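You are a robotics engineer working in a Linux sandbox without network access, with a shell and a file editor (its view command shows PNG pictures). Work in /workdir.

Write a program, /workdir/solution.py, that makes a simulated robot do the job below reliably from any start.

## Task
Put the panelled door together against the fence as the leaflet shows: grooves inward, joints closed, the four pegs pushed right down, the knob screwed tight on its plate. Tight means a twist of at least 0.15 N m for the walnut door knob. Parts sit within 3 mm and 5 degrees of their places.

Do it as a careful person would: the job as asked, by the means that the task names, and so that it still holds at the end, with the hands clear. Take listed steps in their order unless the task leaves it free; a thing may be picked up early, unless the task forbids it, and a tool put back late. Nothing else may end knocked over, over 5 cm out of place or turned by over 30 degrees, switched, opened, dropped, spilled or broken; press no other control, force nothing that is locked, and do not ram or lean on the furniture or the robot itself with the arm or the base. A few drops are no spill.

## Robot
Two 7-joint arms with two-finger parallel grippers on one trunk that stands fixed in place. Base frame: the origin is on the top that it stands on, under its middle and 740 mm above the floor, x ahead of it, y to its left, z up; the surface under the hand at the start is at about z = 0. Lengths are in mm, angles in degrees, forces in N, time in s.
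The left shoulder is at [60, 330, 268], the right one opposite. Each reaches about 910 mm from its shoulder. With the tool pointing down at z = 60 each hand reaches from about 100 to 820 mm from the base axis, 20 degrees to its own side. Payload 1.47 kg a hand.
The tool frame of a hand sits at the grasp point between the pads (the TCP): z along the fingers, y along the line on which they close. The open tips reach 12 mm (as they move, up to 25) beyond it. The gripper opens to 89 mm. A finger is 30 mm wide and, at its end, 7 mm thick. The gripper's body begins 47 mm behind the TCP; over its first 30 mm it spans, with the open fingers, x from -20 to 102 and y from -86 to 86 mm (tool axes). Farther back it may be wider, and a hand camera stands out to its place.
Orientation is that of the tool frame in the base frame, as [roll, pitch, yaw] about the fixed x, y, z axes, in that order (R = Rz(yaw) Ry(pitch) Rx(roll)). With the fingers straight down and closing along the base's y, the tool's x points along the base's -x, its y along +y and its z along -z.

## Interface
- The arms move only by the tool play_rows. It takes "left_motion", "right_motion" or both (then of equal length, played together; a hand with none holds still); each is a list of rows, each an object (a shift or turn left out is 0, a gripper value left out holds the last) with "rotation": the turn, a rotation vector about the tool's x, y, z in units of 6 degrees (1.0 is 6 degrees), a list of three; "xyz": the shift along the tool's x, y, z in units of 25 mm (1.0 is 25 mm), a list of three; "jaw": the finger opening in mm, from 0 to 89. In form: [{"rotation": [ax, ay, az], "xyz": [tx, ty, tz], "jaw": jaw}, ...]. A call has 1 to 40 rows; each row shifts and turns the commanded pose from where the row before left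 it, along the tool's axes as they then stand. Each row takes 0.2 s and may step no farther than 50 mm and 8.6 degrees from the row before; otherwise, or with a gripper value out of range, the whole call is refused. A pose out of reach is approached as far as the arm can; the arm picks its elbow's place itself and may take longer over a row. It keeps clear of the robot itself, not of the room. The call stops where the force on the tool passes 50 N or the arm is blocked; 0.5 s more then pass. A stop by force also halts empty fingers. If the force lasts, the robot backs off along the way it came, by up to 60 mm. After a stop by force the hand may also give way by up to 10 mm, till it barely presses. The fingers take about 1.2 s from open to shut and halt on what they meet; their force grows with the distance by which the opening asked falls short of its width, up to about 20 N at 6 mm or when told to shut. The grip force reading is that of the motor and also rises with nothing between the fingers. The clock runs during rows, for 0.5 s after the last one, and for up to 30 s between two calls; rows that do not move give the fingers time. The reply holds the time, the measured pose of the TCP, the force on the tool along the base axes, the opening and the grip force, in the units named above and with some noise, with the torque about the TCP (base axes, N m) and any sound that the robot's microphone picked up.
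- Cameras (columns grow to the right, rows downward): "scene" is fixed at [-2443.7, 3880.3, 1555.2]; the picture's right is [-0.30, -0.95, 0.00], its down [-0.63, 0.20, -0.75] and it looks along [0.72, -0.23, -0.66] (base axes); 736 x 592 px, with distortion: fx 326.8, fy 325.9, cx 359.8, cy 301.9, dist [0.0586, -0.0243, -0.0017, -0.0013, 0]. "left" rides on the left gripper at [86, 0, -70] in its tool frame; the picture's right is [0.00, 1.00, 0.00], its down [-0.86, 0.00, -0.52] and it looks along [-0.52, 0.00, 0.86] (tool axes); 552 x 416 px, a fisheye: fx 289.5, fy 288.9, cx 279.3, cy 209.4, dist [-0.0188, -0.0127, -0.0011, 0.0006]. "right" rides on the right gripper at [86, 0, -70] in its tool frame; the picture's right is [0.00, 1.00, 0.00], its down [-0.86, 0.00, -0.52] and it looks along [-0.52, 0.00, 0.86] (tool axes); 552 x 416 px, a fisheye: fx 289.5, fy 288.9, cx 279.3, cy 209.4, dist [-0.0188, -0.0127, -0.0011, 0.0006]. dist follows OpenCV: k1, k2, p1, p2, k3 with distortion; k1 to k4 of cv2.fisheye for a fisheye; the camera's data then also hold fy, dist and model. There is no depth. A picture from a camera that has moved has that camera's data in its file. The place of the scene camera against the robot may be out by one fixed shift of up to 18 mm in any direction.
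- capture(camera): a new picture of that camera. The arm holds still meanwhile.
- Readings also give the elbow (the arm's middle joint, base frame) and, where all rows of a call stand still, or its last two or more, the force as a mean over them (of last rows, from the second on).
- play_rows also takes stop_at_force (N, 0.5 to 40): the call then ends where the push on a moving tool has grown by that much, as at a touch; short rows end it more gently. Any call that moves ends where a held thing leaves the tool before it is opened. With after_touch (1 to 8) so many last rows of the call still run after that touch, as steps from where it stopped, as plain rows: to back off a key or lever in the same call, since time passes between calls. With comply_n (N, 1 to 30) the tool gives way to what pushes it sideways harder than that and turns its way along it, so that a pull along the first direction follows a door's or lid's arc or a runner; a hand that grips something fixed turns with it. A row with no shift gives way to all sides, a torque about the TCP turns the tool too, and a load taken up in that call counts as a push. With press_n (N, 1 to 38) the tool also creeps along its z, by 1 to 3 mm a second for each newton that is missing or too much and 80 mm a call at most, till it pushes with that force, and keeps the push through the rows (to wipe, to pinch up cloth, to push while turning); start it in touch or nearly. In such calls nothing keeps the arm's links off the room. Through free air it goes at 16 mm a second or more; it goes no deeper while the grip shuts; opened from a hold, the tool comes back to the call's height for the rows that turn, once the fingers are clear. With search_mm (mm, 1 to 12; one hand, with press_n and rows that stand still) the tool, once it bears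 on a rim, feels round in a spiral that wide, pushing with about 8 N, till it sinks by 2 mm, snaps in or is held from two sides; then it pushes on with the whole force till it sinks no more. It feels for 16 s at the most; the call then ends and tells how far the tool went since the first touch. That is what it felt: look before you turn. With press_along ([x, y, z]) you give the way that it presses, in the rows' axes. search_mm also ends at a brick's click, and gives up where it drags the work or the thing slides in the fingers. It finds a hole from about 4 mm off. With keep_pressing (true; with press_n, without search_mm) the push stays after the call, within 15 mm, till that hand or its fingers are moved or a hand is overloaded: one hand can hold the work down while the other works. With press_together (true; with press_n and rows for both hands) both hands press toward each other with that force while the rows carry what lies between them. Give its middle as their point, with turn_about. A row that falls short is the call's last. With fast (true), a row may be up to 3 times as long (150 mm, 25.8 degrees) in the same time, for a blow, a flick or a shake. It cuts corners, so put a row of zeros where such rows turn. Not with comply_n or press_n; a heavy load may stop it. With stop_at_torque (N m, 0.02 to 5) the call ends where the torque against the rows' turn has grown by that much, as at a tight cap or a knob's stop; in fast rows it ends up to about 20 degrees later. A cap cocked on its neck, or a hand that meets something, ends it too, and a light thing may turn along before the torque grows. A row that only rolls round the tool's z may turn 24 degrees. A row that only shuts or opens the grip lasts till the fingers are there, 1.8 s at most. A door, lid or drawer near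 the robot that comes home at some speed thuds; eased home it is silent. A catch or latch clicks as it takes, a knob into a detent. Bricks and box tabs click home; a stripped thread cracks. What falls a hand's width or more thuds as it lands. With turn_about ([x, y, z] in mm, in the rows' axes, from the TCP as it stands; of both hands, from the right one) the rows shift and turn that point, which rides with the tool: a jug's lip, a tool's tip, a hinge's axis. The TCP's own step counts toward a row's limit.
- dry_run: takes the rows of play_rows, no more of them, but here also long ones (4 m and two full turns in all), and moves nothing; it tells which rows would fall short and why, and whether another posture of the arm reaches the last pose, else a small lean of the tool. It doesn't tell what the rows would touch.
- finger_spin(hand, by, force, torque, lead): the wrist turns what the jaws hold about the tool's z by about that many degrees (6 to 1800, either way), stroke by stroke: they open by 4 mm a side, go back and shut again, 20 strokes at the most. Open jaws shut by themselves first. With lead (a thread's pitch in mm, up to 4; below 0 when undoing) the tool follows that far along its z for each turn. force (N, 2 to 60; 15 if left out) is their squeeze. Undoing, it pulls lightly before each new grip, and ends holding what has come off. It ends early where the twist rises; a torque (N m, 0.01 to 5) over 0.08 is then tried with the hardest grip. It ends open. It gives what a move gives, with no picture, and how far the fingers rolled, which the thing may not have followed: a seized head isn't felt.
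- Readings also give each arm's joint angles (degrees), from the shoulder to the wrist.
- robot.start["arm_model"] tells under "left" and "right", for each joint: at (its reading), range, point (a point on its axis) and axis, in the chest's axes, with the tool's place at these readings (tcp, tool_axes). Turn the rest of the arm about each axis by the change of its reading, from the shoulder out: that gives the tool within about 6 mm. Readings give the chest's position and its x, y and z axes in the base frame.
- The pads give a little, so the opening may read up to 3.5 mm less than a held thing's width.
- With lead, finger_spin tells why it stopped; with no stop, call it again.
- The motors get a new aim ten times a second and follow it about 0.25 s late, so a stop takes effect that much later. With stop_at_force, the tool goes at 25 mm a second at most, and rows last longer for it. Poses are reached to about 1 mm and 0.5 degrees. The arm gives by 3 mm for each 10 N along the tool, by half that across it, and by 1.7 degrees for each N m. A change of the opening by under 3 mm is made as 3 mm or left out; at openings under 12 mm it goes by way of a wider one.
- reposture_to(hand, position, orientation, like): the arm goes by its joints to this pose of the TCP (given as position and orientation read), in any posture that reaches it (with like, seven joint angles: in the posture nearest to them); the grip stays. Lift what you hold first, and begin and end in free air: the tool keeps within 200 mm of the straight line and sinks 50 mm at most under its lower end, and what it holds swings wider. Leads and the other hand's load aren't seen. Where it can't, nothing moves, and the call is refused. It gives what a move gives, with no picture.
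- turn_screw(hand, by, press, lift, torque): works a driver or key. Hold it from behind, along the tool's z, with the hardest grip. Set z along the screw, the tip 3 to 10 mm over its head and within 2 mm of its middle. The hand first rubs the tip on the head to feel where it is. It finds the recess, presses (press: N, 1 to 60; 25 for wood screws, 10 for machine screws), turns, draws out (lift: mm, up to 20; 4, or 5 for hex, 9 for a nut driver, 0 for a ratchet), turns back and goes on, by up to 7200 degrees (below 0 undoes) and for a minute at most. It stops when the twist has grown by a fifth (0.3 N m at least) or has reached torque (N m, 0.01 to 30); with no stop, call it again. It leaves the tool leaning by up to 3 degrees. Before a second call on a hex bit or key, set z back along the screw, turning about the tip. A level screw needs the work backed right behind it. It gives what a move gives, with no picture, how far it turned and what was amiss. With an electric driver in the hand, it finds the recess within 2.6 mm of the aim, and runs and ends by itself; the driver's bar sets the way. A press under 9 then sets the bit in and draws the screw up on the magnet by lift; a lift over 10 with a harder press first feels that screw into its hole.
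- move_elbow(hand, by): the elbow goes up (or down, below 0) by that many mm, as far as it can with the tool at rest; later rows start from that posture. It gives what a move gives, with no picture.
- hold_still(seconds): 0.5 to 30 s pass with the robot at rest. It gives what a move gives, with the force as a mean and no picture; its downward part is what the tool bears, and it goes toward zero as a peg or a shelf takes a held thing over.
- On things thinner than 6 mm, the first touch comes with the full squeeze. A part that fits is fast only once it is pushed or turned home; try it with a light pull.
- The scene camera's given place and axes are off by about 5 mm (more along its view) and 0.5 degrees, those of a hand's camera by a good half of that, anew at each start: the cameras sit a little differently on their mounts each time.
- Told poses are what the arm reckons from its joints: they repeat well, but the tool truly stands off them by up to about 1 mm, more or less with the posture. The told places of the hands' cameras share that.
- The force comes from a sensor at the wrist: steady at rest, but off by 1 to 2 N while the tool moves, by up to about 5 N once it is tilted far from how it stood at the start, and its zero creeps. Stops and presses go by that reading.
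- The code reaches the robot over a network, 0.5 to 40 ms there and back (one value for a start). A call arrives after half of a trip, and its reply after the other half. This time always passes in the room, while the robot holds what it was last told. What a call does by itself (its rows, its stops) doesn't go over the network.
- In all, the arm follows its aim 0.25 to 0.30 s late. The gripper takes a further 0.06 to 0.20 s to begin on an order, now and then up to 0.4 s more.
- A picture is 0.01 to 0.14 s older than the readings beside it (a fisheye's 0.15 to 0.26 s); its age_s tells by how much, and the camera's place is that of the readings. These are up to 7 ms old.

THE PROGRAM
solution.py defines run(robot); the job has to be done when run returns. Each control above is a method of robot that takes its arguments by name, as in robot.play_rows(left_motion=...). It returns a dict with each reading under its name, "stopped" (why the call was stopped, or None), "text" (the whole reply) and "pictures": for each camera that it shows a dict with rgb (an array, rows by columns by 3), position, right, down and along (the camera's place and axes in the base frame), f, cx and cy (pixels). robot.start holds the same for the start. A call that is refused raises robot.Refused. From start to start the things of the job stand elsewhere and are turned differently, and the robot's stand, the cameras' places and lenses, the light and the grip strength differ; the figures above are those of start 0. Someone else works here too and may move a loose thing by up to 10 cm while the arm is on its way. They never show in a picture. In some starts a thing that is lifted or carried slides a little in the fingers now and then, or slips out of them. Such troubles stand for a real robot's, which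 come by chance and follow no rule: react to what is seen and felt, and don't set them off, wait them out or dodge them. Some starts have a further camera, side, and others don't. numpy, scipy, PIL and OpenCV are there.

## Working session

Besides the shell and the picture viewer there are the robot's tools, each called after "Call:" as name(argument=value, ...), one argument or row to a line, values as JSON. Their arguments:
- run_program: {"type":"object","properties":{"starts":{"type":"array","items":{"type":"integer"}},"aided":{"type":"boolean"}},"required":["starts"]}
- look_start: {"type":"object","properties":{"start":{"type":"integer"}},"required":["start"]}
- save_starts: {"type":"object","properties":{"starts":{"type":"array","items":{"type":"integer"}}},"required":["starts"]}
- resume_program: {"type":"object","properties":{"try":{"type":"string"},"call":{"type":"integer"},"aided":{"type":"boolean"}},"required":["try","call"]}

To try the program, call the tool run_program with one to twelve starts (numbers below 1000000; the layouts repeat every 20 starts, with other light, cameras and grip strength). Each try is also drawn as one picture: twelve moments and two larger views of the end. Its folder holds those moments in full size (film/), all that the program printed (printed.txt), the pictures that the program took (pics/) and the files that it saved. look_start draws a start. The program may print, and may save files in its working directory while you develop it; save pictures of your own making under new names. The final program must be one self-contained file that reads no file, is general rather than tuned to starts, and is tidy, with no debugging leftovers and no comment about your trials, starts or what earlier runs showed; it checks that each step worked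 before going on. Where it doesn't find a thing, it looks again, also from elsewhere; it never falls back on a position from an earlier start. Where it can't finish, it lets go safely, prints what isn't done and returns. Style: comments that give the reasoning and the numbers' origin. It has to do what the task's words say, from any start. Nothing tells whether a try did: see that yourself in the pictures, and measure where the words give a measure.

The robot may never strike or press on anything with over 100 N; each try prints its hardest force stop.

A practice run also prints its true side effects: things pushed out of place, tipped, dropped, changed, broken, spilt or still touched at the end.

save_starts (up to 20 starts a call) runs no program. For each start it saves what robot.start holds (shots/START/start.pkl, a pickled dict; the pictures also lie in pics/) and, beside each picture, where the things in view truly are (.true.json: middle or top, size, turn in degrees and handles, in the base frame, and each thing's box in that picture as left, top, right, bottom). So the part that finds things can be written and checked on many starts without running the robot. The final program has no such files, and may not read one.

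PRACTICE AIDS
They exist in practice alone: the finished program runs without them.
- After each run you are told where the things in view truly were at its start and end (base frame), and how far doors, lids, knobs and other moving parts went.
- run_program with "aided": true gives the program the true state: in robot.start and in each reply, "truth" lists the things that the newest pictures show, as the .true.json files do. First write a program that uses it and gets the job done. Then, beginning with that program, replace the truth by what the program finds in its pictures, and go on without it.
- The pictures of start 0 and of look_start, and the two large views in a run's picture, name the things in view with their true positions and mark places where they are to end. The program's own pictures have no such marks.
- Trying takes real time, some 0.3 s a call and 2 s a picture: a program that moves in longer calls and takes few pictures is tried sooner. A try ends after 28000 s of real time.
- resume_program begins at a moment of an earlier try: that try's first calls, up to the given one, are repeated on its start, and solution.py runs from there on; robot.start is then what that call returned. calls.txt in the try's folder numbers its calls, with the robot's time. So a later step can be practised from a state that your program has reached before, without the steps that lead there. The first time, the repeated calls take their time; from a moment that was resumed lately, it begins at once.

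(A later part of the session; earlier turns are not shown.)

```bash
cd /workdir && cat src/a_shapes.py src/d_arm.py
```

```text
"""Puts the panelled door together against the fence, in the leaflet's order.

The hand cameras survey the table and are calibrated on its fixed things. Each
part is laid down just short of its place, measured again, and slid home on
the table, which keeps tongues and grooves level with each other. Whichever arm
reaches both ends of a move makes it; if neither does, the part changes hands
on the table. When a part slips, is gone or does not go in, the hand lets go,
the table is surveyed anew, what has fallen is set right, and the step repeated.

Units are mm, degrees and N. A thing's pose is [x, y, yaw] in the base frame.
"""
import functools
import itertools
import math
from collections import Counter, namedtuple

import cv2
import numpy as np
from scipy.spatial.transform import Rotation


class Retry(Exception):
    """The table is not as expected: look it over again and repeat the step."""


class Slip(Retry):
    """The held thing has left the fingers."""


class GiveUp(Exception):
    """The job cannot be finished."""


def wrap(angle, period=360.0):
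    return (angle + period / 2) % period - period / 2


def turn_z(yaw):
    c, s = math.cos(math.radians(yaw)), math.sin(math.radians(yaw))
    return np.array([[c, -s, 0.0], [s, c, 0.0], [0.0, 0.0, 1.0]])


def compose(frame, local):
    """The pose that `local` has when it is given in the axes of `frame`."""
    x, y, _ = turn_z(frame[2]) @ [local[0], local[1], 0.0]
    return np.array([frame[0] + x, frame[1] + y, frame[2] + local[2]])


def relative(frame, pose):
    """The inverse of compose: `pose` in the axes of `frame`."""
    x, y, _ = turn_z(-frame[2]) @ [pose[0] - frame[0], pose[1] - frame[1], 0.0]
    return np.array([x, y, wrap(pose[2] - frame[2])])


def unit(vectors):
    return vectors / np.maximum(np.linalg.norm(vectors, axis=-1, keepdims=True), 1e-9)


def apart(a, b):
    return math.hypot(a[0] - b[0], a[1] - b[1])


def lattice(*axes):
    return np.stack(np.meshgrid(*axes, indexing="ij"), -1).reshape(-1, len(axes)).astype(float)


def spaced(low, high, step):
    return np.linspace(low, high, int(math.ceil((high - low) / step)) + 1)


# --------------------------------------------------------------------------
# The things, as boxes and upright cylinders. Sizes were measured by fitting
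# these shapes to close pictures. x runs along a part, +y toward its groove.
# --------------------------------------------------------------------------

# Median colours of lit top faces; side faces are about half as bright.
COLOURS = {"table": (75, 88, 97), "cherry": (140, 95, 67), "fence": (109, 77, 54),
           "maple": (198, 176, 131), "beech": (160, 127, 83), "brass": (140, 110, 48),
           "walnut": (72, 53, 41), "hole": (35, 25, 22), "steel": (125, 125, 125),
           "paper": (185, 180, 165)}
STUFF = {name: i for i, name in enumerate(COLOURS)}
PALETTE = np.array(list(COLOURS.values()), float)
BOARD_WOODS = [STUFF[name] for name in ("cherry", "fence", "maple")]

# `edged` says that the rim of the solid's top face is sharp enough to measure.
Solid = namedtuple("Solid", "stuff round low high edged")


def box(stuff, length, width, z0, z1, x=0.0, y=0.0, edged=True):
    return Solid(STUFF[stuff], False, np.array([x - length / 2, y - width / 2, z0]),
                 np.array([x + length / 2, y + width / 2, z1]), edged)


def disc(stuff, diameter, z0, z1, x=0.0, y=0.0, edged=True):
    return box(stuff, diameter, diameter, z0, z1, x, y, edged)._replace(round=True)


def mark(stuff, diameter, z, x=0.0, y=0.0):
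    return disc(stuff, diameter, z - 0.01, z + 0.01, x, y)


THICK = 18.0
PEG_HOLES = [(-113.0, 4.0), (113.0, 4.0)]
STUD, STUD_TOP = (0.0, -3.0), 28.7
PEG_SEATS = [(x, y) for x in (-22.0, 22.0) for y in (-22.0, 22.0)]
STILE = [box("cherry", 262, 36, 0, THICK)] + [mark("hole", 8.2, THICK, *at) for at in PEG_HOLES]
SHAPES = {
    # The fence's origin is the middle of its inner face; +x points into it.
    "fence": [box("fence", 27, 304, 0, 14, x=13.5)]
    + [box("fence", 30, 18, 0, 14, x=-15, y=y) for y in (-143, 143)]
    + [mark("steel", 7.5, 14, 13.5, y) for y in (-120, 0, 120)],
    "peg block": [box("beech", 72, 72, 0, 16), mark("steel", 7.5, 16)],
    "plate stand": [box("beech", 36, 36, 0, 4), disc("beech", 5, 4, 12, edged=False)],
    # The leaflet is a tent, 193 deep and 265 high, given as a stair that encloses it.
    "leaflet": [box("paper", 193 * (1 - z / 265), 420, z, z + 16.6, edged=False)
                for z in np.arange(0, 265, 16.6)],
    "hinge stile": STILE,
    "knob stile": STILE + [disc("brass", 5, THICK, STUD_TOP, *STUD)],
    "end rail": [box("cherry", 108, 36, 0, THICK), box("cherry", 159, 24, 6, 12)]
    + [mark("hole", 9, 12, x) for x in (-68, 68)],
    "narrow rail": [box("cherry", 108, 26, 0, THICK), box("cherry", 117, 14, 6, 11.5, edged=False)],
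    "panel": [box("maple", 117, 55, 6.5, 11.5), box("maple", 98, 38, 0, THICK, edged=False)],
    "plate": [disc("brass", 26, 0, 4.5), mark("hole", 6.6, 4.5)],
    "knob": [disc("walnut", 28, 17, 21), disc("walnut", 26.5, 21, 24.3), mark("walnut", 19.5, 0),
             disc("walnut", 24, 12, 17, edged=False), disc("walnut", 15, 0, 27, edged=False)],
    # The room that the door and the fingers need while it is put together, in the fence's axes.
    "site": [box("table", 250, 335, 0, THICK, x=-125, y=-12.5, edged=False)],
    "peg": [disc("walnut", 8, 2.3, 37), mark("walnut", 8, 2.3), disc("walnut", 3, 0, 38, edged=False)],
    # What a fall can make of a peg or the knob. Those that lie have their foot toward -x.
    "peg (lying)": [box("walnut", 38, 8, 0, 8, edged=False)],
    "peg (crosswise)": [box("walnut", 8, 38, 0, 8, edged=False)],
    "knob (lying)": [box("walnut", length, width, 0, 28, x=x, edged=False)
                     for length, width, x in ((7, 27, 7), (14, 22, 7), (29, 12, 0), (7, 18, -10))],
    "knob (upturned)": [disc("walnut", 28, 0, 27, edged=False)],
    # A peg's hole on its own, with some of the stile round it.
    "hole": [disc("cherry", 20, 0, 0.02, edged=False), mark("hole", 8.2, 0.03)],
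}


SIDE, END, MARK = range(3)  # what a point of a rim lies on


def rim_points(solids):
    """Points along the measurable rims, 1 to 2 mm apart, their tangents and what they lie on."""
    points, tangents, roles = [], [], []
    for solid in (solid for solid in solids if solid.edged):
        middle, half = (solid.low + solid.high) / 2, (solid.high - solid.low) / 2
        middle[2] = solid.high[2]
        if solid.round:
            for a in np.linspace(0, 2 * math.pi, max(int(4.5 * half[0]), 24 * solids[0].round), endpoint=False):
                points.append(middle + half[0] * np.array([math.cos(a), math.sin(a), 0]))
                tangents.append([-math.sin(a), math.cos(a), 0])
                roles.append(SIDE if solids[0].round else MARK)
            continue
        for along, side in itertools.product((0, 1), (-1, 1)):
            for s in spaced(2.5 - half[along], half[along] - 2.5, 2.2):
                point = middle.copy()
                point[along] += s
                point[1 - along] += side * half[1 - along]
                points.append(point)
                tangents.append(np.eye(3)[along])
                roles.append(END if along else SIDE)
    return np.reshape(points, (-1, 3)), np.reshape(tangents, (-1, 3)), np.array(roles)


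RIMS = {kind: rim_points(solids) for kind, solids in SHAPES.items()}
UNDERSIDES = {kind: np.vstack([lattice(spaced(s.low[0], s.high[0], 5), spaced(s.low[1], s.high[1], 5), s.low[2:])
                               for s in solids]) for kind, solids in SHAPES.items()}


class Thing:
    def __init__(self, kind, pose, z=0.0):
        self.kind, self.pose, self.z = kind, np.array(pose, float), z
        self.part, self.solids, self.underside = kind.split(" (")[0], SHAPES[kind], UNDERSIDES[kind]
        self.groove_known, self.round = kind != "end rail", self.solids[0].round
        self.led = 0.0  # how far aside of its place the hand last led it into its joint
        self.is_board = self.solids[0].stuff in BOARD_WOODS
        self.radius = float(np.hypot(*np.abs(self.underside[:, :2]).max(0)))

    @property
    def origin(self):
        return np.array([self.pose[0], self.pose[1], self.z])

    def to_base(self, points):
        return np.asarray(points, float) @ turn_z(self.pose[2]).T + self.origin

    @property
    def top(self):
        return self.z + max(solid.high[2] for solid in self.solids)

    @property
    def core(self):
        """Points all over the top of a board's body, but 3 mm in from its rim."""
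        body = self.solids[0]
        return self.to_base(lattice(*(spaced(body.low[k] + 3, body.high[k] - 3, 3) for k in (0, 1)), body.high[2:]))

    def at(self, pose, z=0.0):
        return Thing(self.kind, pose, z)

    def become(self, kind, turn=0.0):
        self.__init__(kind, self.pose + [0, 0, turn], self.z)

    def heights(self, points, margin=0.0):
        """The height of the thing, grown sideways by `margin`, over points of the table."""
        local = (points[..., :2] - self.pose[:2]) @ turn_z(self.pose[2])[:2, :2]
        heights = np.zeros(points.shape[:-1])
        for solid in self.solids:
            half = (solid.high - solid.low)[:2] / 2
            off = np.abs(local - solid.low[:2] - half)
            outside = (np.linalg.norm(off, axis=-1) - half[0] if solid.round
                       else np.linalg.norm(np.maximum(off - half, 0), axis=-1))
            heights = np.maximum(heights, (outside <= margin) * (self.z + solid.high[2]))
        return heights


def cast(things, eye, rays):
    """What each ray meets first: (multiple of the ray, stuff, whether a top face)."""
    depth = eye[2] / np.maximum(-rays[:, 2], 1e-9)
    stuff, top = np.zeros(len(rays), int), np.ones(len(rays), bool)
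    for thing in things:
        axes = turn_z(thing.pose[2])
        start, way = (eye - thing.origin) @ axes, rays @ axes + 1e-9
        for solid in thing.solids:
            a, b = (solid.low - start) / way, (solid.high - start) / way
            enter, leave = np.minimum(a, b), np.maximum(a, b)
            if solid.round:
                centre = ((solid.low + solid.high) / 2 - start)[:2]
                radius, flat = (solid.high[0] - solid.low[0]) / 2, (way[:, :2] ** 2).sum(1)
                middle = way[:, :2] @ centre / flat
                square = middle ** 2 - (centre @ centre - radius ** 2) / flat
                half = np.where(square > 0, np.sqrt(np.abs(square)), -1.0)
                enter[:, :2], leave[:, :2] = (middle - half)[:, None], (middle + half)[:, None]
            t = enter.max(1)
            hit = (t > 0) & (t < leave.min(1)) & (t < depth)
            depth[hit], stuff[hit], top[hit] = t[hit], solid.stuff, enter[hit].argmax(1) == 2
    return depth, stuff, top


# --------------------------------------------------------------------------
# The hand. Its pose is [x, y, z, yaw, tilt about x, tilt about y]: at yaw 0 it
# points down, closes along y and has its camera on the robot's side. The tilts'
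# axes turn with the yaw.
# --------------------------------------------------------------------------

OPEN = 89.0
CAMERA_MOUNT = np.array([86.0, 0.0, -70.0])


def hand_pose(flat, z, tilt=(0.0, 0.0)):
    return np.array([flat[0], flat[1], z, flat[2], tilt[0], tilt[1]], float)


def hand_axes(pose):
    if not (pose[4] or pose[5]):
        return turn_z(pose[3]) * [-1.0, 1.0, -1.0]
    tilt = Rotation.from_rotvec([pose[4], pose[5], 0.0], degrees=True).as_matrix()
    return turn_z(pose[3]) @ tilt * [-1.0, 1.0, -1.0]


def tip_depth(opening):
    """How far the fingertips reach past the TCP. They swing on 55 mm links, from the
    given 12 mm when open to the given 25 mm, which they reach at an opening of 19."""
    return 25.2 - 55 + math.sqrt(55 ** 2 - (opening / 2 - 9.5) ** 2)


@functools.lru_cache(maxsize=64)
def hand_points(opening):
    """The hand's underside in the tool's axes, from the gripper's given sizes."""
    tip, inner = tip_depth(opening), opening / 2
    half = np.vstack([
        lattice(spaced(-15, 15, 4), [inner, inner + 3.5, inner + 7], [tip]),  # fingertip
        lattice(spaced(-15, 15, 4), [inner + 9.5], [tip - 8]),  # the finger thickens upward,
        lattice(spaced(-15, 15, 4), [inner + 12], [tip - 15]),  # by a third of a mm for each mm
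        lattice(spaced(-15, 15, 6), spaced(inner, inner + 42, 6), [tip - 33]),  # its links
        lattice(spaced(-40, 108, 10), spaced(0, 45, 10), [-47])])  # body and camera
    return np.vstack([half, half * [1, -1, 1]])


# The wrist, which comes close to the table when the hand leans far: a ball of 130 mm beside the tool's axis.
WRIST = lattice(spaced(-130, 60, 15), spaced(-65, 65, 15), [-310, -250, -190])


def tips_at(flat, z, opening, tilt=(0.0, 0.0)):
    """The pose that has the middle of the fingertips over a point, and their lowest corner at height z."""
    pose = hand_pose(flat, z, tilt)
    corners = lattice([-15, 15], [-opening / 2 - 7, opening / 2 + 7], [tip_depth(opening)]) @ hand_axes(pose).T
    pose[:3] -= [*corners.mean(0)[:2], corners[:, 2].min()]
    return pose


def raised(pose, by):
    return pose + [0, 0, by, 0, 0, 0]


def between(poses, step=8.0):
    """Poses along straight legs, so that no point of the hand moves over `step` mm."""
    path = [poses[0]]
    for a, b in zip(poses, poses[1:]):
        length = np.linalg.norm((b - a)[:3]) + 2 * np.linalg.norm((b - a)[3:])
        path += list(np.linspace(a, b, math.ceil(length / step) + 1)[1:])
    return path


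# --------------------------------------------------------------------------
# Moving
# --------------------------------------------------------------------------

# From the arm model: the wrist lies 247 mm behind the TCP and 76 mm off the tool's
# axis, and the elbow's range puts it 148 to 640 mm from the shoulder. Past a roll of
# 138 degrees the controller swings the elbow far out, toward the walls.
UPPER_ARM, FOREARM, HAND_LENGTH, WRIST_OFFSET = 297.7, 351.2, 247.0, 76.0
WRIST_RANGE, ROLL_RANGE = (156.0, 632.0), 128.0
# The wall may be 265 mm beside a shoulder, and the elbow's housing takes 135 of them.
ELBOW_OUT = 95.0
OTHER_SHOULDER = 165.0  # nearer than this, the wrist comes up against the other arm


class Arm:
    def __init__(self, robot, side):
        self.robot, self.side, self.reading = robot, side, robot.start
        model = robot.start["arm_model"][side]
        self.shoulder = np.add(model["point"][1], robot.start["chest position"])
        self.handed = np.sign(model["axis"][0][2])  # the left arm's joints count the other way
        self.camera_error = np.zeros(6)
        self.jaw = OPEN
        self.pose = np.zeros(6)
        self.pose = self.goal = self.measured()
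        roll = self.handed * self.read("joint angles")[6]
        self.pose[3] += 360 * round((self.roll(self.pose) - roll) / 360)

    def read(self, name):
        return self.reading[f"{self.side}_{name}"]

    def measured(self):
        axes = Rotation.from_euler("xyz", self.read("orientation"), degrees=True).as_matrix()
        lean = math.degrees(math.atan2(math.hypot(*axes[:2, 2]), -axes[2, 2]))
        tilt = lean * unit(np.array([axes[1, 2], -axes[0, 2]]))
        flat = Rotation.from_rotvec([*-tilt, 0.0], degrees=True).as_matrix() @ axes
        yaw = math.degrees(math.atan2(-flat[1, 0], -flat[0, 0]))
        return np.array([*self.read("position"), self.pose[3] + wrap(yaw - self.pose[3]), *tilt @ turn_z(yaw)[:2, :2]])

    def bearing(self, pose):
        return math.degrees(math.atan2(pose[1] - self.shoulder[1], pose[0] - self.shoulder[0]))

    def roll(self, pose):
        """The last joint's angle: 0 with the camera on the side away from the shoulder."""
        return self.bearing(pose) + 180 - pose[3]

    def unwound(self, pose):
        """The same pose with its yaw counted so that the last joint is within its range."""
        pose = np.array(pose, float)
        pose[3] += 360 * round(self.roll(pose) / 360)
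        return pose

    def reaches(self, pose, slack=0.0):
        """Whether the arm gets there with its elbow straight up, and not out behind it."""
        if apart(pose, self.shoulder * [1, -1, 1]) < OTHER_SHOULDER - 5 * slack:
            return False
        back = -hand_axes(pose)[:, 2]
        wrist = pose[:3] + HAND_LENGTH * back - self.shoulder
        outward = unit(wrist * [1, 1, 0])
        wrist -= WRIST_OFFSET * unit(outward - back * (outward @ back))
        span = np.linalg.norm(wrist)
        if not WRIST_RANGE[0] - slack < span < WRIST_RANGE[1] + slack or abs(self.roll(pose)) > ROLL_RANGE + slack:
            return False
        bend = math.acos((UPPER_ARM ** 2 + span ** 2 - FOREARM ** 2) / (2 * UPPER_ARM * span))
        ahead = UPPER_ARM * math.sin(math.atan2(wrist @ outward, wrist[2]) - bend)
        return min(ahead, 0) * outward[1] * np.sign(self.shoulder[1]) < ELBOW_OUT + slack

    def straighten(self):
        """The elbow drifts sideways as the arm swings round. At its highest it is back in line."""
        elbow = np.subtract(self.read("elbow"), self.shoulder)
        if abs(elbow @ turn_z(self.bearing(self.pose))[:, 1]) > 75:
            self.reading = self.robot.move_elbow(hand=self.side, by=60)

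    def play(self, rows, **options):
        self.reading = self.robot.play_rows(**{f"{self.side}_motion": rows}, **options)
        return self.reading["stopped"]

    def move(self, *goals, step=45.0, jaw=None, touch=None, rest=0):
        """Goes through the goals in straight lines. Returns why it stopped short, or None."""
        poses, self.goal = [self.pose], goals[-1]
        for goal in goals:
            change = goal - poses[-1]
            count = math.ceil(max(np.linalg.norm(change[:3]) / step,
                                  (abs(change[3]) + np.linalg.norm(change[4:])) / 8.4) - 1e-6)
            if count and len(poses) > 1:
                poses.append(poses[-1])  # a still row, lest the lagging arm cut the corner
            poses += list(np.linspace(poses[-1], goal, count + 1)[1:])
        poses += [poses[-1]] * max(rest, len(poses) == 1)
        self.jaw = self.jaw if jaw is None else jaw
        while len(poses) > 1:
            # One call takes 40 rows, and no more of a swing than the elbow stays in line for.
            batch, rows = poses[:41], []
            for a, b in zip(batch, batch[1:]):
                axes = hand_axes(a)
                turn = Rotation.from_matrix(axes.T @ hand_axes(b)).as_rotvec(degrees=True)
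                rows.append({"xyz": ((b - a)[:3] @ axes / 25).tolist(), "rotation": (turn / 6).tolist()})
                if abs(self.bearing(b) - self.bearing(batch[0])) > 35 and len(rows) < len(poses) - 5:
                    break
            if jaw is not None:
                rows[0]["jaw"] = float(jaw)
            stopped = self.play(rows, **({"stop_at_force": float(touch)} if touch else {}))
            poses = poses[len(rows):]
            self.pose = self.measured() if stopped else poses[0].copy()
            if stopped:
                return stopped
            if step > 30:
                self.straighten()
        if np.linalg.norm(self.read("force")) < 3:
            if np.linalg.norm((self.measured() - self.pose)[:3]) > 6:
                self.pose = self.measured()
                return "the arm falls short"
            # Rows add up from the commanded pose, which is never told. In free air the
            # reading shows it, give or take the 0.5 mm by which single moves miss.
            self.pose += (self.measured() - self.pose) * [0.6, 0.6, 0.6, 0.3, 0.3, 0.3]
        return None

    def set_jaw(self, opening):
        """Opens or shuts, waits for the fingers and returns the opening reached."""
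        self.jaw = opening
        self.play([{"jaw": float(opening)}])
        return self.read("opening")

    def look(self):
        picture = self.robot.capture(camera=self.side)["pictures"][self.side]
        return View(picture, self.camera_error, self.measured(), self.read("opening"))
```

```bash
cd /workdir && cat src/b_view.py src/c_table.py; cat dev/mk.py dev/m1.py dev/m2.py dev/ed.py dev/lg.sh dev/errs.py; cat v/t110.py; ls runs | tail -40
```

```text
# --------------------------------------------------------------------------
# Seeing
# --------------------------------------------------------------------------

def tint(rgb):
    """Colours in terms where distance tells materials apart: two ratios, and
    brightness at a low weight, because light and shade change it."""
    red, green, blue = np.moveaxis(np.log(np.asarray(rgb, np.float32) + 4), -1, 0)
    return np.stack([red - green, green - blue, 0.25 * green], -1)


def resemblance(stuff, rgb):
    """From 0 to 1, how much colours look like that stuff."""
    if stuff == STUFF["walnut"]:
        # Lit or not, it is dark and dull: its red is 30 to 80, and 15 to 35 over its blue; cherry's is 50 over.
        red, warmth = rgb[..., 0], rgb[..., 0] - rgb[..., 2]
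        return np.clip(np.minimum((105 - red) / 20, (46 - warmth) / 10), 0, 1) * (warmth > 0)
    off = tint(rgb) - tint(PALETTE[stuff])
    if stuff == STUFF["brass"]:
        # Dull or glinting, it keeps its yellowness to within 0.1; the woods have 0.35 to 0.6 less.
        return np.clip((off[..., 1] - off[..., 0] + 0.24) / 0.15, 0, 1) * (rgb[..., 1] > 45)
    if stuff == STUFF["table"]:
        # Its stains are up to 0.1 warmer than its median, white things 0.25 and more.
        return np.clip((0.21 - off[..., 0] - off[..., 1]) / 0.1, 0, 1) * (np.abs(off[..., 2] + 0.08) < 0.2)
    return np.exp(-(np.linalg.norm(off, axis=-1) / 0.22) ** 4)


class View:
    """One fisheye picture. `error` is its camera's mounting error (three shifts
    and three turns in the camera's axes), shared by all views of that camera."""

    def __init__(self, picture, error, tool, opening):
        self.picture, self.error, self.f = picture, error, picture["f"]
        self.told_eye = np.array(picture["position"], float)
        self.rise = np.zeros(1)  # the arm truly stands up to 1 mm off, anew in each posture
        self.told_axes = Rotation.from_matrix([picture[k] for k in ("right", "down", "along")]).as_matrix()
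        rgb, hidden = picture["rgb"].astype(np.float32), self.hidden(tool, opening)
        # The table is the bluest large thing in view, and serves as the grey card.
        some = cv2.blur(rgb, (5, 5))[~hidden][::7]
        some = some[some[:, 1] > 0.5 * np.median(some[:, 1])]
        blueness = np.log((some[:, 2] + 4) / (some[:, 0] + 4))
        table = np.median(some[blueness > np.percentile(blueness, 92) - 0.15], axis=0)
        self.rgb = rgb * (PALETTE[STUFF["table"]] / table).astype(np.float32)
        self.smooth = cv2.GaussianBlur(self.rgb, (0, 0), 0.7)
        self.rgb[hidden] = self.smooth[hidden] = np.nan

    @property
    def eye(self):
        return self.told_eye + self.error[:3] @ self.told_axes + [0, 0, self.rise[0]]

    @property
    def axes(self):
        return Rotation.from_rotvec(self.error[3:], degrees=True).as_matrix() @ self.told_axes

    def project(self, points):
        x, y, z = np.moveaxis((points - self.eye) @ self.axes.T, -1, 0)
        r = np.hypot(x, y)
        angle = np.minimum(np.arctan2(r, z), 1.5)
        scale = angle * np.polyval([*self.picture["dist"][::-1], 1.0], angle ** 2) / np.maximum(r, 1e-9)
        return np.stack([self.picture["cx"] + self.f * x * scale,
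                         self.picture["cy"] + self.picture["fy"] * y * scale], -1)

    def hidden(self, tool, opening):
        """Pixels that show the gripper or lie outside the image circle."""
        rows, columns = np.indices(self.picture["rgb"].shape[:2])
        radius = np.hypot(columns - self.picture["cx"], rows - self.picture["cy"])
        mask = ((radius > 0.94 * self.f) | (rows > self.picture["cy"] + 0.5 * self.f)).astype(np.uint8)
        slack = 1.0 if self.error.any() else 4.5  # for the mounting error while it is unknown
        tip, inner = tip_depth(opening), opening / 2 - slack
        finger = ((-15 - slack, 15 + slack), (inner, inner + 11 + 2 * slack), (tip - 40, tip + slack))
        links = ((-18, 16 + slack), (inner - 3, inner + 42), (-55, tip - 33 + slack))
        for (xs, ys, zs), side in itertools.product((finger, links), (-1, 1)):
            corners = (lattice(xs, ys, zs) * [1, side, 1]) @ hand_axes(tool).T + tool[:3]
            cv2.fillConvexPoly(mask, cv2.convexHull(self.project(corners).round().astype(np.int32)), 1)
        return mask > 0

    def sample(self, image, points):
        """An image's values at points of the base frame; NaN where it has none."""
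        if not points.size:
            return np.zeros(points.shape[:-1] + image.shape[2:])
        pixels = self.project(points).astype(np.float32)
        found = cv2.remap(image, pixels if pixels.ndim == 3 else pixels[None], None,
                          cv2.INTER_LINEAR, borderValue=(np.nan,) * 3)
        return found.reshape(points.shape[:-1] + image.shape[2:])

    def colours(self, points):
        return self.sample(self.rgb, points)

    def likeness(self, stuff, points):
        """From 0 to 1, how much the points look like that stuff; NaN where unseen."""
        return self.sample(resemblance(stuff, self.smooth), points)


# `points` are in the thing's axes. Each was seen in a plane through the eye, whose
# normal (camera axes) is scaled to give distances in pixels. `roles` tells what they lie
# on; `sought` is the same for all points that should show.
Match = namedtuple("Match", "view thing points normals roles sought")


def match_rims(view, thing, things, reach):
    """Looks for the thing's rims within `reach` pixels of where its pose puts them."""
    local, tangents, roles = RIMS[thing.kind]
    inside = np.isfinite(view.colours(thing.to_base(local))[:, 0])
    local, roles, tangents = local[inside], roles[inside], tangents[inside] @ turn_z(thing.pose[2]).T
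    rays = thing.to_base(local) - view.eye
    pixel = np.linalg.norm(rays, axis=1, keepdims=True) / view.f
    across = unit(np.cross(rays, tangents)) * pixel

    # Predict the colours on both sides of each point, and keep the clean steps.
    near = [t for t in things if apart(t.pose, thing.pose) < t.radius + thing.radius + 30]
    shades, stuffs = [], []
    for offset in (-3, -0.3, 0.3, 3):
        _, stuff, top = cast(near, view.eye, rays + offset * across)
        stuffs.append(stuff)
        lit = top | (stuff == STUFF["walnut"])  # the knob is rounded, and has no step in its shading
        shades.append(PALETTE[stuff] * np.where(lit, 1.0, 0.5)[:, None])
    # Shadows on the blue table change red least, so red is used where it differs enough.
    # Walnut and steel need red less blue, and brass on cherry needs green less blue.
    mixes = np.array([[1.0, 0.0, 0.0], [1.0, 0.0, -1.0], [0.0, 1.0, -1.0]])
    contrast = np.abs((shades[2] - shades[1]) @ mixes.T)
    mix = mixes[np.where(contrast[:, 0] > 28, 0, 1 + contrast[:, 1:].argmax(1))]
    before, low, high, after = (np.array(shades) * mix).sum(-1)
    step = high - low
    clean = (np.abs(step) > np.maximum(25, 2 * np.maximum(np.abs(before - low), np.abs(after - high))))
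    clean &= cast(near, view.eye, rays)[0] > 1 - 0.4 / (pixel[:, 0] * view.f)
    # Where one wood lies against another, the shadow in the joint is stronger than the step.
    clean &= (stuffs[1] == stuffs[2]) | ~np.isin(stuffs[1:3], BOARD_WOODS).all(0)
    local, roles, tangents, rays, pixel, across = (
        values[clean] for values in (local, roles, tangents, rays, pixel, across))
    if not len(local):
        return Match(view, thing, local, local, roles, roles)

    # The steepest rise along each profile, to a fraction of a pixel by a parabola.
    offsets = np.arange(-reach - 2, reach + 2.1, 0.5)
    line = view.eye + rays[:, None] + across[:, None] * offsets[:, None]
    profile = sum(view.colours(line + (k * tangents * pixel)[:, None]) for k in (-1, 0, 1)) / 3
    signal = (profile * (mix * np.sign(step)[:, None])[clean, None]).sum(-1)
    whole, count = np.isfinite(signal).all(1), len(offsets) - 8
    rise = np.nan_to_num(sum(signal[:, 4 + k:4 + k + count] - signal[:, 4 - k:4 - k + count] for k in (1, 2, 3)) / 3)
    peak = rise.argmax(1)
    at = np.clip(peak, 1, count - 2)
    left, middle, right = (rise[np.arange(len(at)), at + k] for k in (-1, 0, 1))
    shift = offsets[at + 4] + 0.25 * (left - right) / np.minimum(left - 2 * middle + right, -1e-6)
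    found = whole & (peak == at) & (middle > 7)
    normals = unit(np.cross(rays + across * shift[:, None], tangents)) @ view.axes.T / pixel
    return Match(view, thing, local[found], normals[found], roles[found], roles[whole])


def misfits(match):
    """The distance in pixels of each matched point from where it was seen."""
    view = match.view
    return (((match.thing.to_base(match.points) - view.eye) @ view.axes.T) * match.normals).sum(1)


def refine(views, free, things, reaches, cameras=()):
    """Fits the poses of the `free` things, and the errors of the given `cameras`, to
    the rims in the views. Returns for each thing how well they then agree."""
    unknowns = [thing.pose for thing in free] + list(cameras) + [view.rise for view in views]
    first = dict(zip(map(id, unknowns), np.cumsum([0] + [len(u) for u in unknowns])))
    # Weak pulls keep what the pictures leave open: poses stay, and camera errors are
    # about 3 mm and 0.3 degrees. A point's misfit counts as one pixel. Only long things
    # should tell a view's height, so that is pulled harder than its spread suggests.
    spreads = [spread for thing in free for spread in (4.0, 4.0, min(4.0, 120 / thing.radius))]
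    spreads += [3.0, 3.0, 3.0, 0.3, 0.3, 0.3] * len(cameras) + [0.15] * len(views)
    pull, expected = np.array(spreads) ** -2, np.concatenate(unknowns)
    expected[3 * len(free):] = 0
    for reach in reaches:
        matches = [match_rims(view, thing, things, reach) for view in views for thing in free]
        for tolerance in (reach / 2, reach / 3, reach / 3):
            normal, gradient = np.diag(pull), pull * (np.concatenate(unknowns) - expected)
            for match in matches:
                view, pose = match.view, match.thing.pose
                points, normals = match.thing.to_base(match.points), match.normals @ view.axes
                turning = np.radians(np.cross(points - match.thing.origin, normals)[:, 2:])
                slopes = [normals[:, :2], turning, -normals[:, 2:]]
                columns = [first[id(pose)] + np.arange(3), [first[id(view.rise)]]]
                if id(view.error) in first:
                    slopes += [-match.normals, np.radians(np.cross((points - view.eye) @ view.axes.T, match.normals))]
                    columns.append(first[id(view.error)] + np.arange(6))
                slopes, columns, off = np.hstack(slopes), np.concatenate(columns), misfits(match)
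                weighted = slopes.T / (1 + (off / tolerance) ** 2)
                normal[np.ix_(columns, columns)] += weighted @ slopes
                gradient[columns] += weighted @ off
            change = np.linalg.solve(normal, gradient)
            for unknown in unknowns:
                unknown -= change[first[id(unknown)]:][:len(unknown)]
    return [agreement([match for match in matches if match.thing is thing]) for thing in free]


def fitted(views, sought, things, reaches, least=0.6, anchors=(), cameras=()):
    """Those of the `sought` things whose rims agree with the views, with their poses
    corrected. The others keep their poses. `anchors` are fitted along, to hold the cameras."""
    if not sought:
        return []
    before = [thing.pose.copy() for thing in sought]
    shares = refine(views, [*sought, *anchors], things, reaches, cameras)
    for thing, pose, share in zip(sought, before, shares):
        if share < least:
            thing.pose[:] = pose
    return [thing for thing, share in zip(sought, shares) if share >= least]


def agreement(matches):
    """The share of a thing's rims that were seen within 2 mm (in far views, 1.5 pixels) of
    their place: of its sides or of its ends, whichever is less, if enough of them show."""
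    agree = np.concatenate([match.roles[np.abs(misfits(match)) < max(1.5, 2 * match.view.f / np.linalg.norm(
        match.view.eye - match.thing.origin))] for match in matches])
    sought = np.concatenate([match.sought for match in matches])
    return min(((agree == role).sum() / (sought == role).sum() for role in (SIDE, END) if (sought == role).sum() > 4),
               default=0.0)

# --------------------------------------------------------------------------
# The table as a map of 2 mm cells, as far as the arms reach
# --------------------------------------------------------------------------

CELL = 2.0
GRID = np.stack(np.meshgrid(np.arange(-120, 800, CELL), np.arange(-960, 860, CELL), indexing="ij"), -1)
TALL = 999.0  # the height given to what no camera saw past
ASKEW = 28.0  # the height given to a board that has fallen on another one: its top is at 20 to 45


def window(pose, radius):
    low = np.maximum((pose[:2] - radius - GRID[0, 0]) / CELL, 0).astype(int)
    high = np.maximum((pose[:2] + radius - GRID[0, 0]) / CELL + 2, 0).astype(int)
    return slice(low[0], high[0]), slice(low[1], high[1])


def cells_at(points):
    cells = np.clip((points[..., :2] - GRID[0, 0]) / CELL + 0.5, 0, np.array(GRID.shape[:2]) - 1).astype(int)
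    return cells[..., 0], cells[..., 1]


def height_map(things, margin):
    heights = np.zeros(GRID.shape[:2], np.float32)
    for thing in things:
        cells = window(thing.pose, thing.radius + margin)
        heights[cells] = np.maximum(heights[cells], thing.heights(GRID[cells], margin))
    return heights


def blob(radius):
    size = 2 * round(radius / CELL) + 1
    return cv2.getStructuringElement(cv2.MORPH_ELLIPSE, (size, size))


class Survey:
    """Finds things by their outlines in a set of views, laid over each other."""

    def __init__(self, views):
        self.views, self.bare = views, {}

    @staticmethod
    def plane(z):
        return np.dstack([GRID, np.full(GRID.shape[:2], z)]).astype(np.float32)

    def see_through(self, z):
        """Where some camera sees the bare table through the plane at height z."""
        if z not in self.bare:
            each = [view.likeness(STUFF["table"], self.plane(z)) for view in self.views]
            self.bare[z] = np.nan_to_num(each).max(0).astype(np.float32)
        return self.bare[z]

    def likeness(self, stuff, z, known=()):
        """How much the views show that stuff at height z. Where the `known` things would look
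        like it anyway, a view does not count; where none counts, the answer is a doubtful 0.3."""
        plane, total, weights = self.plane(z), 0.003, 0.01
        for view in self.views:
            likeness, explained = view.likeness(stuff, plane), np.zeros(GRID.shape[:2], np.uint8)
            if known:
                alike = cv2.dilate(np.uint8(likeness > 0.2), blob(2)) > 0
                _, met, top = cast(known, view.eye, plane[alike] - view.eye)
                explained[alike] = resemblance(stuff, PALETTE[met] * np.where(top, 0.7, 0.5)[:, None]) > 0.2
            counts = np.isfinite(likeness) & (cv2.dilate(explained, blob(2)) == 0)
            weight = counts * unit(view.eye - plane)[..., 2] ** 6  # steep views count most
            total, weights = total + weight * np.nan_to_num(likeness), weights + weight
        return (total / weights).astype(np.float32)

    def evidence(self, stuff, z):
        """From -1 (empty) to 1 (filled by that stuff) at height z."""
        return (1 - self.see_through(z)) * self.likeness(stuff, z) - self.see_through(z)

    @staticmethod
    def outline(kind, yaw):
        """A filter that gives 2 on evidence with just that shape and empty room round it."""
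        thing = Thing(kind, [0.0, 0.0, yaw])
        steps = np.arange(-round(thing.radius / CELL) - 6, round(thing.radius / CELL) + 7) * CELL
        inside = (thing.heights(lattice(steps, steps)) > 0).reshape(len(steps), -1).astype(np.uint8)
        ring = cv2.dilate(inside, blob(10)) - cv2.dilate(inside, blob(2))
        return (inside / inside.sum() - ring / ring.sum()).astype(np.float32)

    def find(self, kind, count, known, yaws=range(0, 180, 3), z=0.0):
        """Up to `count` things of that kind that stand at height z, away from the `known`
        ones. True ones score 1.3 to 1.9, one kind in the outline of another under 1."""
        found, body = [], SHAPES[kind][0]
        if count > 0:
            evidence = self.evidence(body.stuff, z + body.high[2])
            evidence[height_map(known, 3) > 0] = -0.3
            scores, best_yaws = self.scores(kind, evidence, [0] if body.round else yaws)
        while len(found) < count and scores.max() > 1.0:
            cell = np.unravel_index(scores.argmax(), scores.shape)
            found.append(Thing(kind, [*GRID[cell], best_yaws[cell]], z))
            scores[height_map(found[-1:], 10) > 0] = -2
        return found

    def strays(self, kinds, known, allowed):
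        """Things that lie anyhow, on the table or on the `known` things, in the `allowed` cells: the
        clearest first. Of several `kinds`, the one is taken that explains most of what shows."""
        flat = [thing for thing in known if thing.top < 30]
        ground = cv2.morphologyEx(np.minimum(height_map(flat, 0), THICK), cv2.MORPH_CLOSE, blob(4))
        sample = Thing(kinds[0], [0, 0, 0])
        likeness = self.likeness(sample.solids[0].stuff, ASKEW if sample.is_board else ground + sample.top / 2, known)
        each = [self.scores(kind, likeness, [0] if SHAPES[kind][0].round else range(0, 360, 5)) for kind in kinds]
        scores, yaws = map(np.array, zip(*each))
        sizes = [np.sum(self.outline(kind, 0) > 0) for kind in kinds]
        merits = scores * np.sqrt(sizes)[:, None, None] * (scores > 0.35) * allowed
        while merits.max() > 0:
            which, *cell = best = np.unravel_index(merits.argmax(), merits.shape)
            thing = Thing(kinds[which], [*GRID[tuple(cell)], yaws[best]], ASKEW)
            if not thing.is_board:
                thing.z = float(np.median(ground[cells_at(thing.to_base(thing.underside))]))
            merits[:, height_map([thing], 15) > 0] = 0
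            yield thing

    def misses(self, thing):
        """Whether the bare table shows where the body of a board should be."""
        return self.see_through(thing.solids[0].high[2])[cells_at(thing.core)].mean() > 0.12

    def find_leaflet(self, fence):
        """It stands behind the fence, and is known by the table that it hides."""
        scores, yaws = self.scores("leaflet", 1 - 2 * self.see_through(0), fence.pose[2] + np.arange(-12, 13))
        behind, aside = np.moveaxis((GRID - fence.pose[:2]) @ turn_z(fence.pose[2])[:2, :2], -1, 0)
        scores[(behind < 27 + 193 / 2 + 2) | (behind > 320) | (np.abs(aside) > 220)] = -2
        cell = np.unravel_index(scores.argmax(), scores.shape)
        return [Thing("leaflet", [*GRID[cell], yaws[cell]])] if scores[cell] > 0.6 else []

    def scores(self, kind, evidence, yaws):
        best, best_yaws = np.full(evidence.shape, -2.0, np.float32), np.zeros(evidence.shape)
        for yaw in yaws:
            score = cv2.filter2D(evidence, -1, self.outline(kind, yaw), borderType=cv2.BORDER_CONSTANT)
            best_yaws[score > best] = yaw
            best = np.maximum(best, score)
        return best, best_yaws

    def clutter(self, known):
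        """How high whatever else there is may stand: walls, the arms' bases, a mug."""
        heights = np.full(GRID.shape[:2], TALL, np.float32)
        for z in (160, 100, 50, 0):
            heights[self.see_through(z) > 0.5] = z
        heights[height_map(known, 14) > 0] = 0
        return cv2.morphologyEx(heights, cv2.MORPH_OPEN, blob(8))


class Room:
    """Tells where a hand or a thing has `margin` mm to spare on all sides."""

    def __init__(self, clutter, things, margin):
        self.heights = np.maximum(cv2.dilate(clutter, blob(margin + 4)), height_map(things, margin))

    def free(self, points):
        heights = self.heights[cells_at(points)]
        return not np.any((heights > 0) & (points[..., 2] < heights + 1))

    def takes(self, thing):
        return self.free(thing.to_base(thing.underside))

    def passes(self, points, poses):
        """Whether points, given in the tool's axes, are free at all these poses of the hand."""
        return all(self.free(points @ hand_axes(pose).T + pose[:3]) for pose in poses)


# usage: mk.py [dev_main.py [state.pkl]]
import sys,glob,zlib,base64
s=''.join(open(f).read() for f in sorted(glob.glob('/workdir/src/*.py')))
if len(sys.argv)>1:
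    st=base64.b64encode(zlib.compress(open(sys.argv[2],'rb').read())).decode() if len(sys.argv)>2 else ''
    s+='\n'+open('/workdir/dev/log.py').read()+open('/workdir/dev/harness.py').read()+f'STATE={st!r}\n'+open(sys.argv[1]).read()
open('/workdir/solution.py','w').write(s.rstrip('\n')+'\n')
compile(s,'solution.py','exec')

def run(robot):
    import traceback
    spy=Spy(robot); t0=time.time()
    dev_trace(Door,spy,['fit','bring','take','lay','seize','drag','measure','slide','push','survey','find_groove','inspect','peg','plate','knob','square_up','thread','enter','glide','let_go','identify','press_top','screw','sweep','stand_up','look_down','find_fallen'])
    step=Door.step
    def logged(self):
        step(self); dev_state(self,len(self.built))
    Door.step=logged
    clear=Door.clear_hand
    def cleared(self):
        e=sys.exc_info()[1]; spy.log('RETRY',e,'>'.join(x.name for x in traceback.extract_tb(e.__traceback__) if x.name not in('g','logged'))); print('  at call',spy.n,'step',len(self.built)); clear(self); dev_state(self,f'r{spy.n}')
    Door.clear_hand=cleared
    job=dev_load(Door,spy,STATE) if STATE else Door(spy)
    if STATE:
        first=[1]; survey=job.survey
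        job.survey=lambda:(first.pop() and None) if first and not RESURVEY else survey()
        job.calibrate=lambda v:None; job.get_up=lambda:None
    globals()['Door']=lambda r:job
    try: real_run(spy)
    except Exception: print(traceback.format_exc()[-700:])
    spy.save(); print('real',round(time.time()-t0))

def run(robot):
    import traceback
    spy=Spy(robot); t0=time.time()
    dev_trace(Door,spy,['fit','bring','take','lay','seize','drag','measure','slide','push','survey','find_groove','inspect','peg','plate','knob','square_up','thread','enter','glide','let_go','identify','press_top','screw','sweep','stand_up','look_down','find_fallen'])
    step=Door.step
    def logged(self):
        step(self); dev_state(self,len(self.built))
    Door.step=logged
    clear=Door.clear_hand
    def cleared(self):
        e=sys.exc_info()[1]; spy.log('RETRY',e,'>'.join(x.name for x in traceback.extract_tb(e.__traceback__) if x.name not in('g','logged'))); print('  at call',spy.n,'step',len(self.built)); clear(self); dev_state(self,f'r{spy.n}')
    Door.clear_hand=cleared
    job=dev_load(Door,spy,STATE) if STATE else Door(spy)
    if STATE:
        first=[1]; survey=job.survey
        job.survey=lambda:(first.pop() and None) if first and not RESURVEY else survey()
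        job.calibrate=lambda v:None; job.get_up=lambda:None
    globals()['Door']=lambda r:job
    try: real_run(spy)
    except Exception: print(traceback.format_exc()[-700:])
    spy.save(); print('real',round(time.time()-t0))

RESURVEY=True
def edit(path,*pairs):
    s=open('/workdir/src/'+path).read()
    for a,b in zip(pairs[::2],pairs[1::2]):
        if isinstance(a,tuple):
            assert s.count(a[0])==1,(path,a[0],s.count(a[0])); i=s.index(a[0]); j=s.index(a[1],i+1) if a[1] else len(s); s=s[:i]+b+s[j:]
        else:
            assert s.count(a)==1,(path,a,s.count(a)); s=s.replace(a,b)
    open('/workdir/src/'+path,'w').write(s)
# lg.sh run from to : compact log between two call numbers
awk -v a=$2 -v b=$3 '/^#/{n=substr($1,2)+0} n>=a&&n<=b' runs/$1/log.txt | sed -e "s/{'stop_at_force': /{F/" -e 's/ o\[\([^,]*\), \([^,]*\), \([^]]*\)\]/ y\3/' -e 's/ T\[[^]]*\]//' -e 's/ J\[[^]]*\]//' -e 's/ play / /' -e 's/capture /cap /' -e 's/, /,/g' -e 's/  */ /g' ${4:+-e} ${4:+'s/ e\[[^]]*\]//'} | grep -v '^> measure' | cut -c1-${W:-150}
# true y errors (against the fence) of the boards: when each was done, and in the last pictures
exec(open('/workdir/dev/show.py').read())
import os
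for run in sys.argv[1:]:
    if not os.path.exists(f'{run}/state_15.pkl'): continue
    P=pickle.load(open(run+'/pics.pkl','rb')); s=int(run.split('start')[1]); F=[t for t in layout(s) if t.kind=='fence'][0].pose
    log=open(run+'/log.txt').read(); import re
    calls={int(a):int(b) for a,b in re.findall(r'=== state (\d+) after call (\d+)',log)}
    def at(n,number):
        k,p=PLACES[number]; q=compose(F,p)
        for pic in reversed([x for x in P if x['n']<=n]):
            T=[t for t in pic['truth'] if KIND.get(t['name'],t['name'])==k and apart(t['centre'],q)<8]
            if T: return int(T[0]['centre'][1]-q[1])
    d,E,fixed,built,loose=state(run,15)
    print(run[5:],'done',[at(calls[i+1],i) for i in range(9)],'end',[at(9999,i) for i in range(9)],'est',[round(float(relative(fixed['fence'].pose,t.pose)[1]-PLACES[i][1][1]),1) for i,t in enumerate(built[:9])],'fence',(fixed['fence'].pose-F).round(1))
exec(open('/workdir/dev/show.py').read())
run='runs/041_start110'
V,fixed,built,loose=run_views(run,'r229')
last=None
for v in V:
    t=[x for x in truth(v,'panel') if x[1][0]>350 and x[1][1]>-150]+[x for x in truth(v,'end rail') if x[1][0]>350 and abs(x[1][1])<30]
    if 180<v.picture['n']<420 and t!=last and t: print(v.picture['n'],t); last=t
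W=[v for v in V if 187<v.picture['n']<208]
job=job_of(run,'r187')
t=Thing('panel',[386,-44,0]); print(refine(W,[t],job.things+[t],SURVEY_REACHES),t.pose,np.mean(height_map(job.things, 0)[cells_at(t.core)] > 0))
S=Survey(W); print([(x.pose) for x in S.find('panel',3,job.built+list(job.fixed.values()))])
save([rect(v,[0,0,0],12,(300,500),(-120,60),s=.5,grid=0) for v in W],cols=4)
031_start83
031_start84
031_start85
031_start87
031_start89
031_start91
031_start93
031_start96
031_start97
031_start98
032_start100
032_start101
032_start102
032_start103
032_start104
032_start105
032_start106
032_start107
032_start108
032_start109
033_start109
034_start109
035_start109
036_start109
037_start109
038_start109
039_start109
040_start109
041_start106
041_start109
041_start110
041_start111
041_start112
041_start113
041_start114
041_start115
041_start116
041_start117
041_start118
041_start119
```

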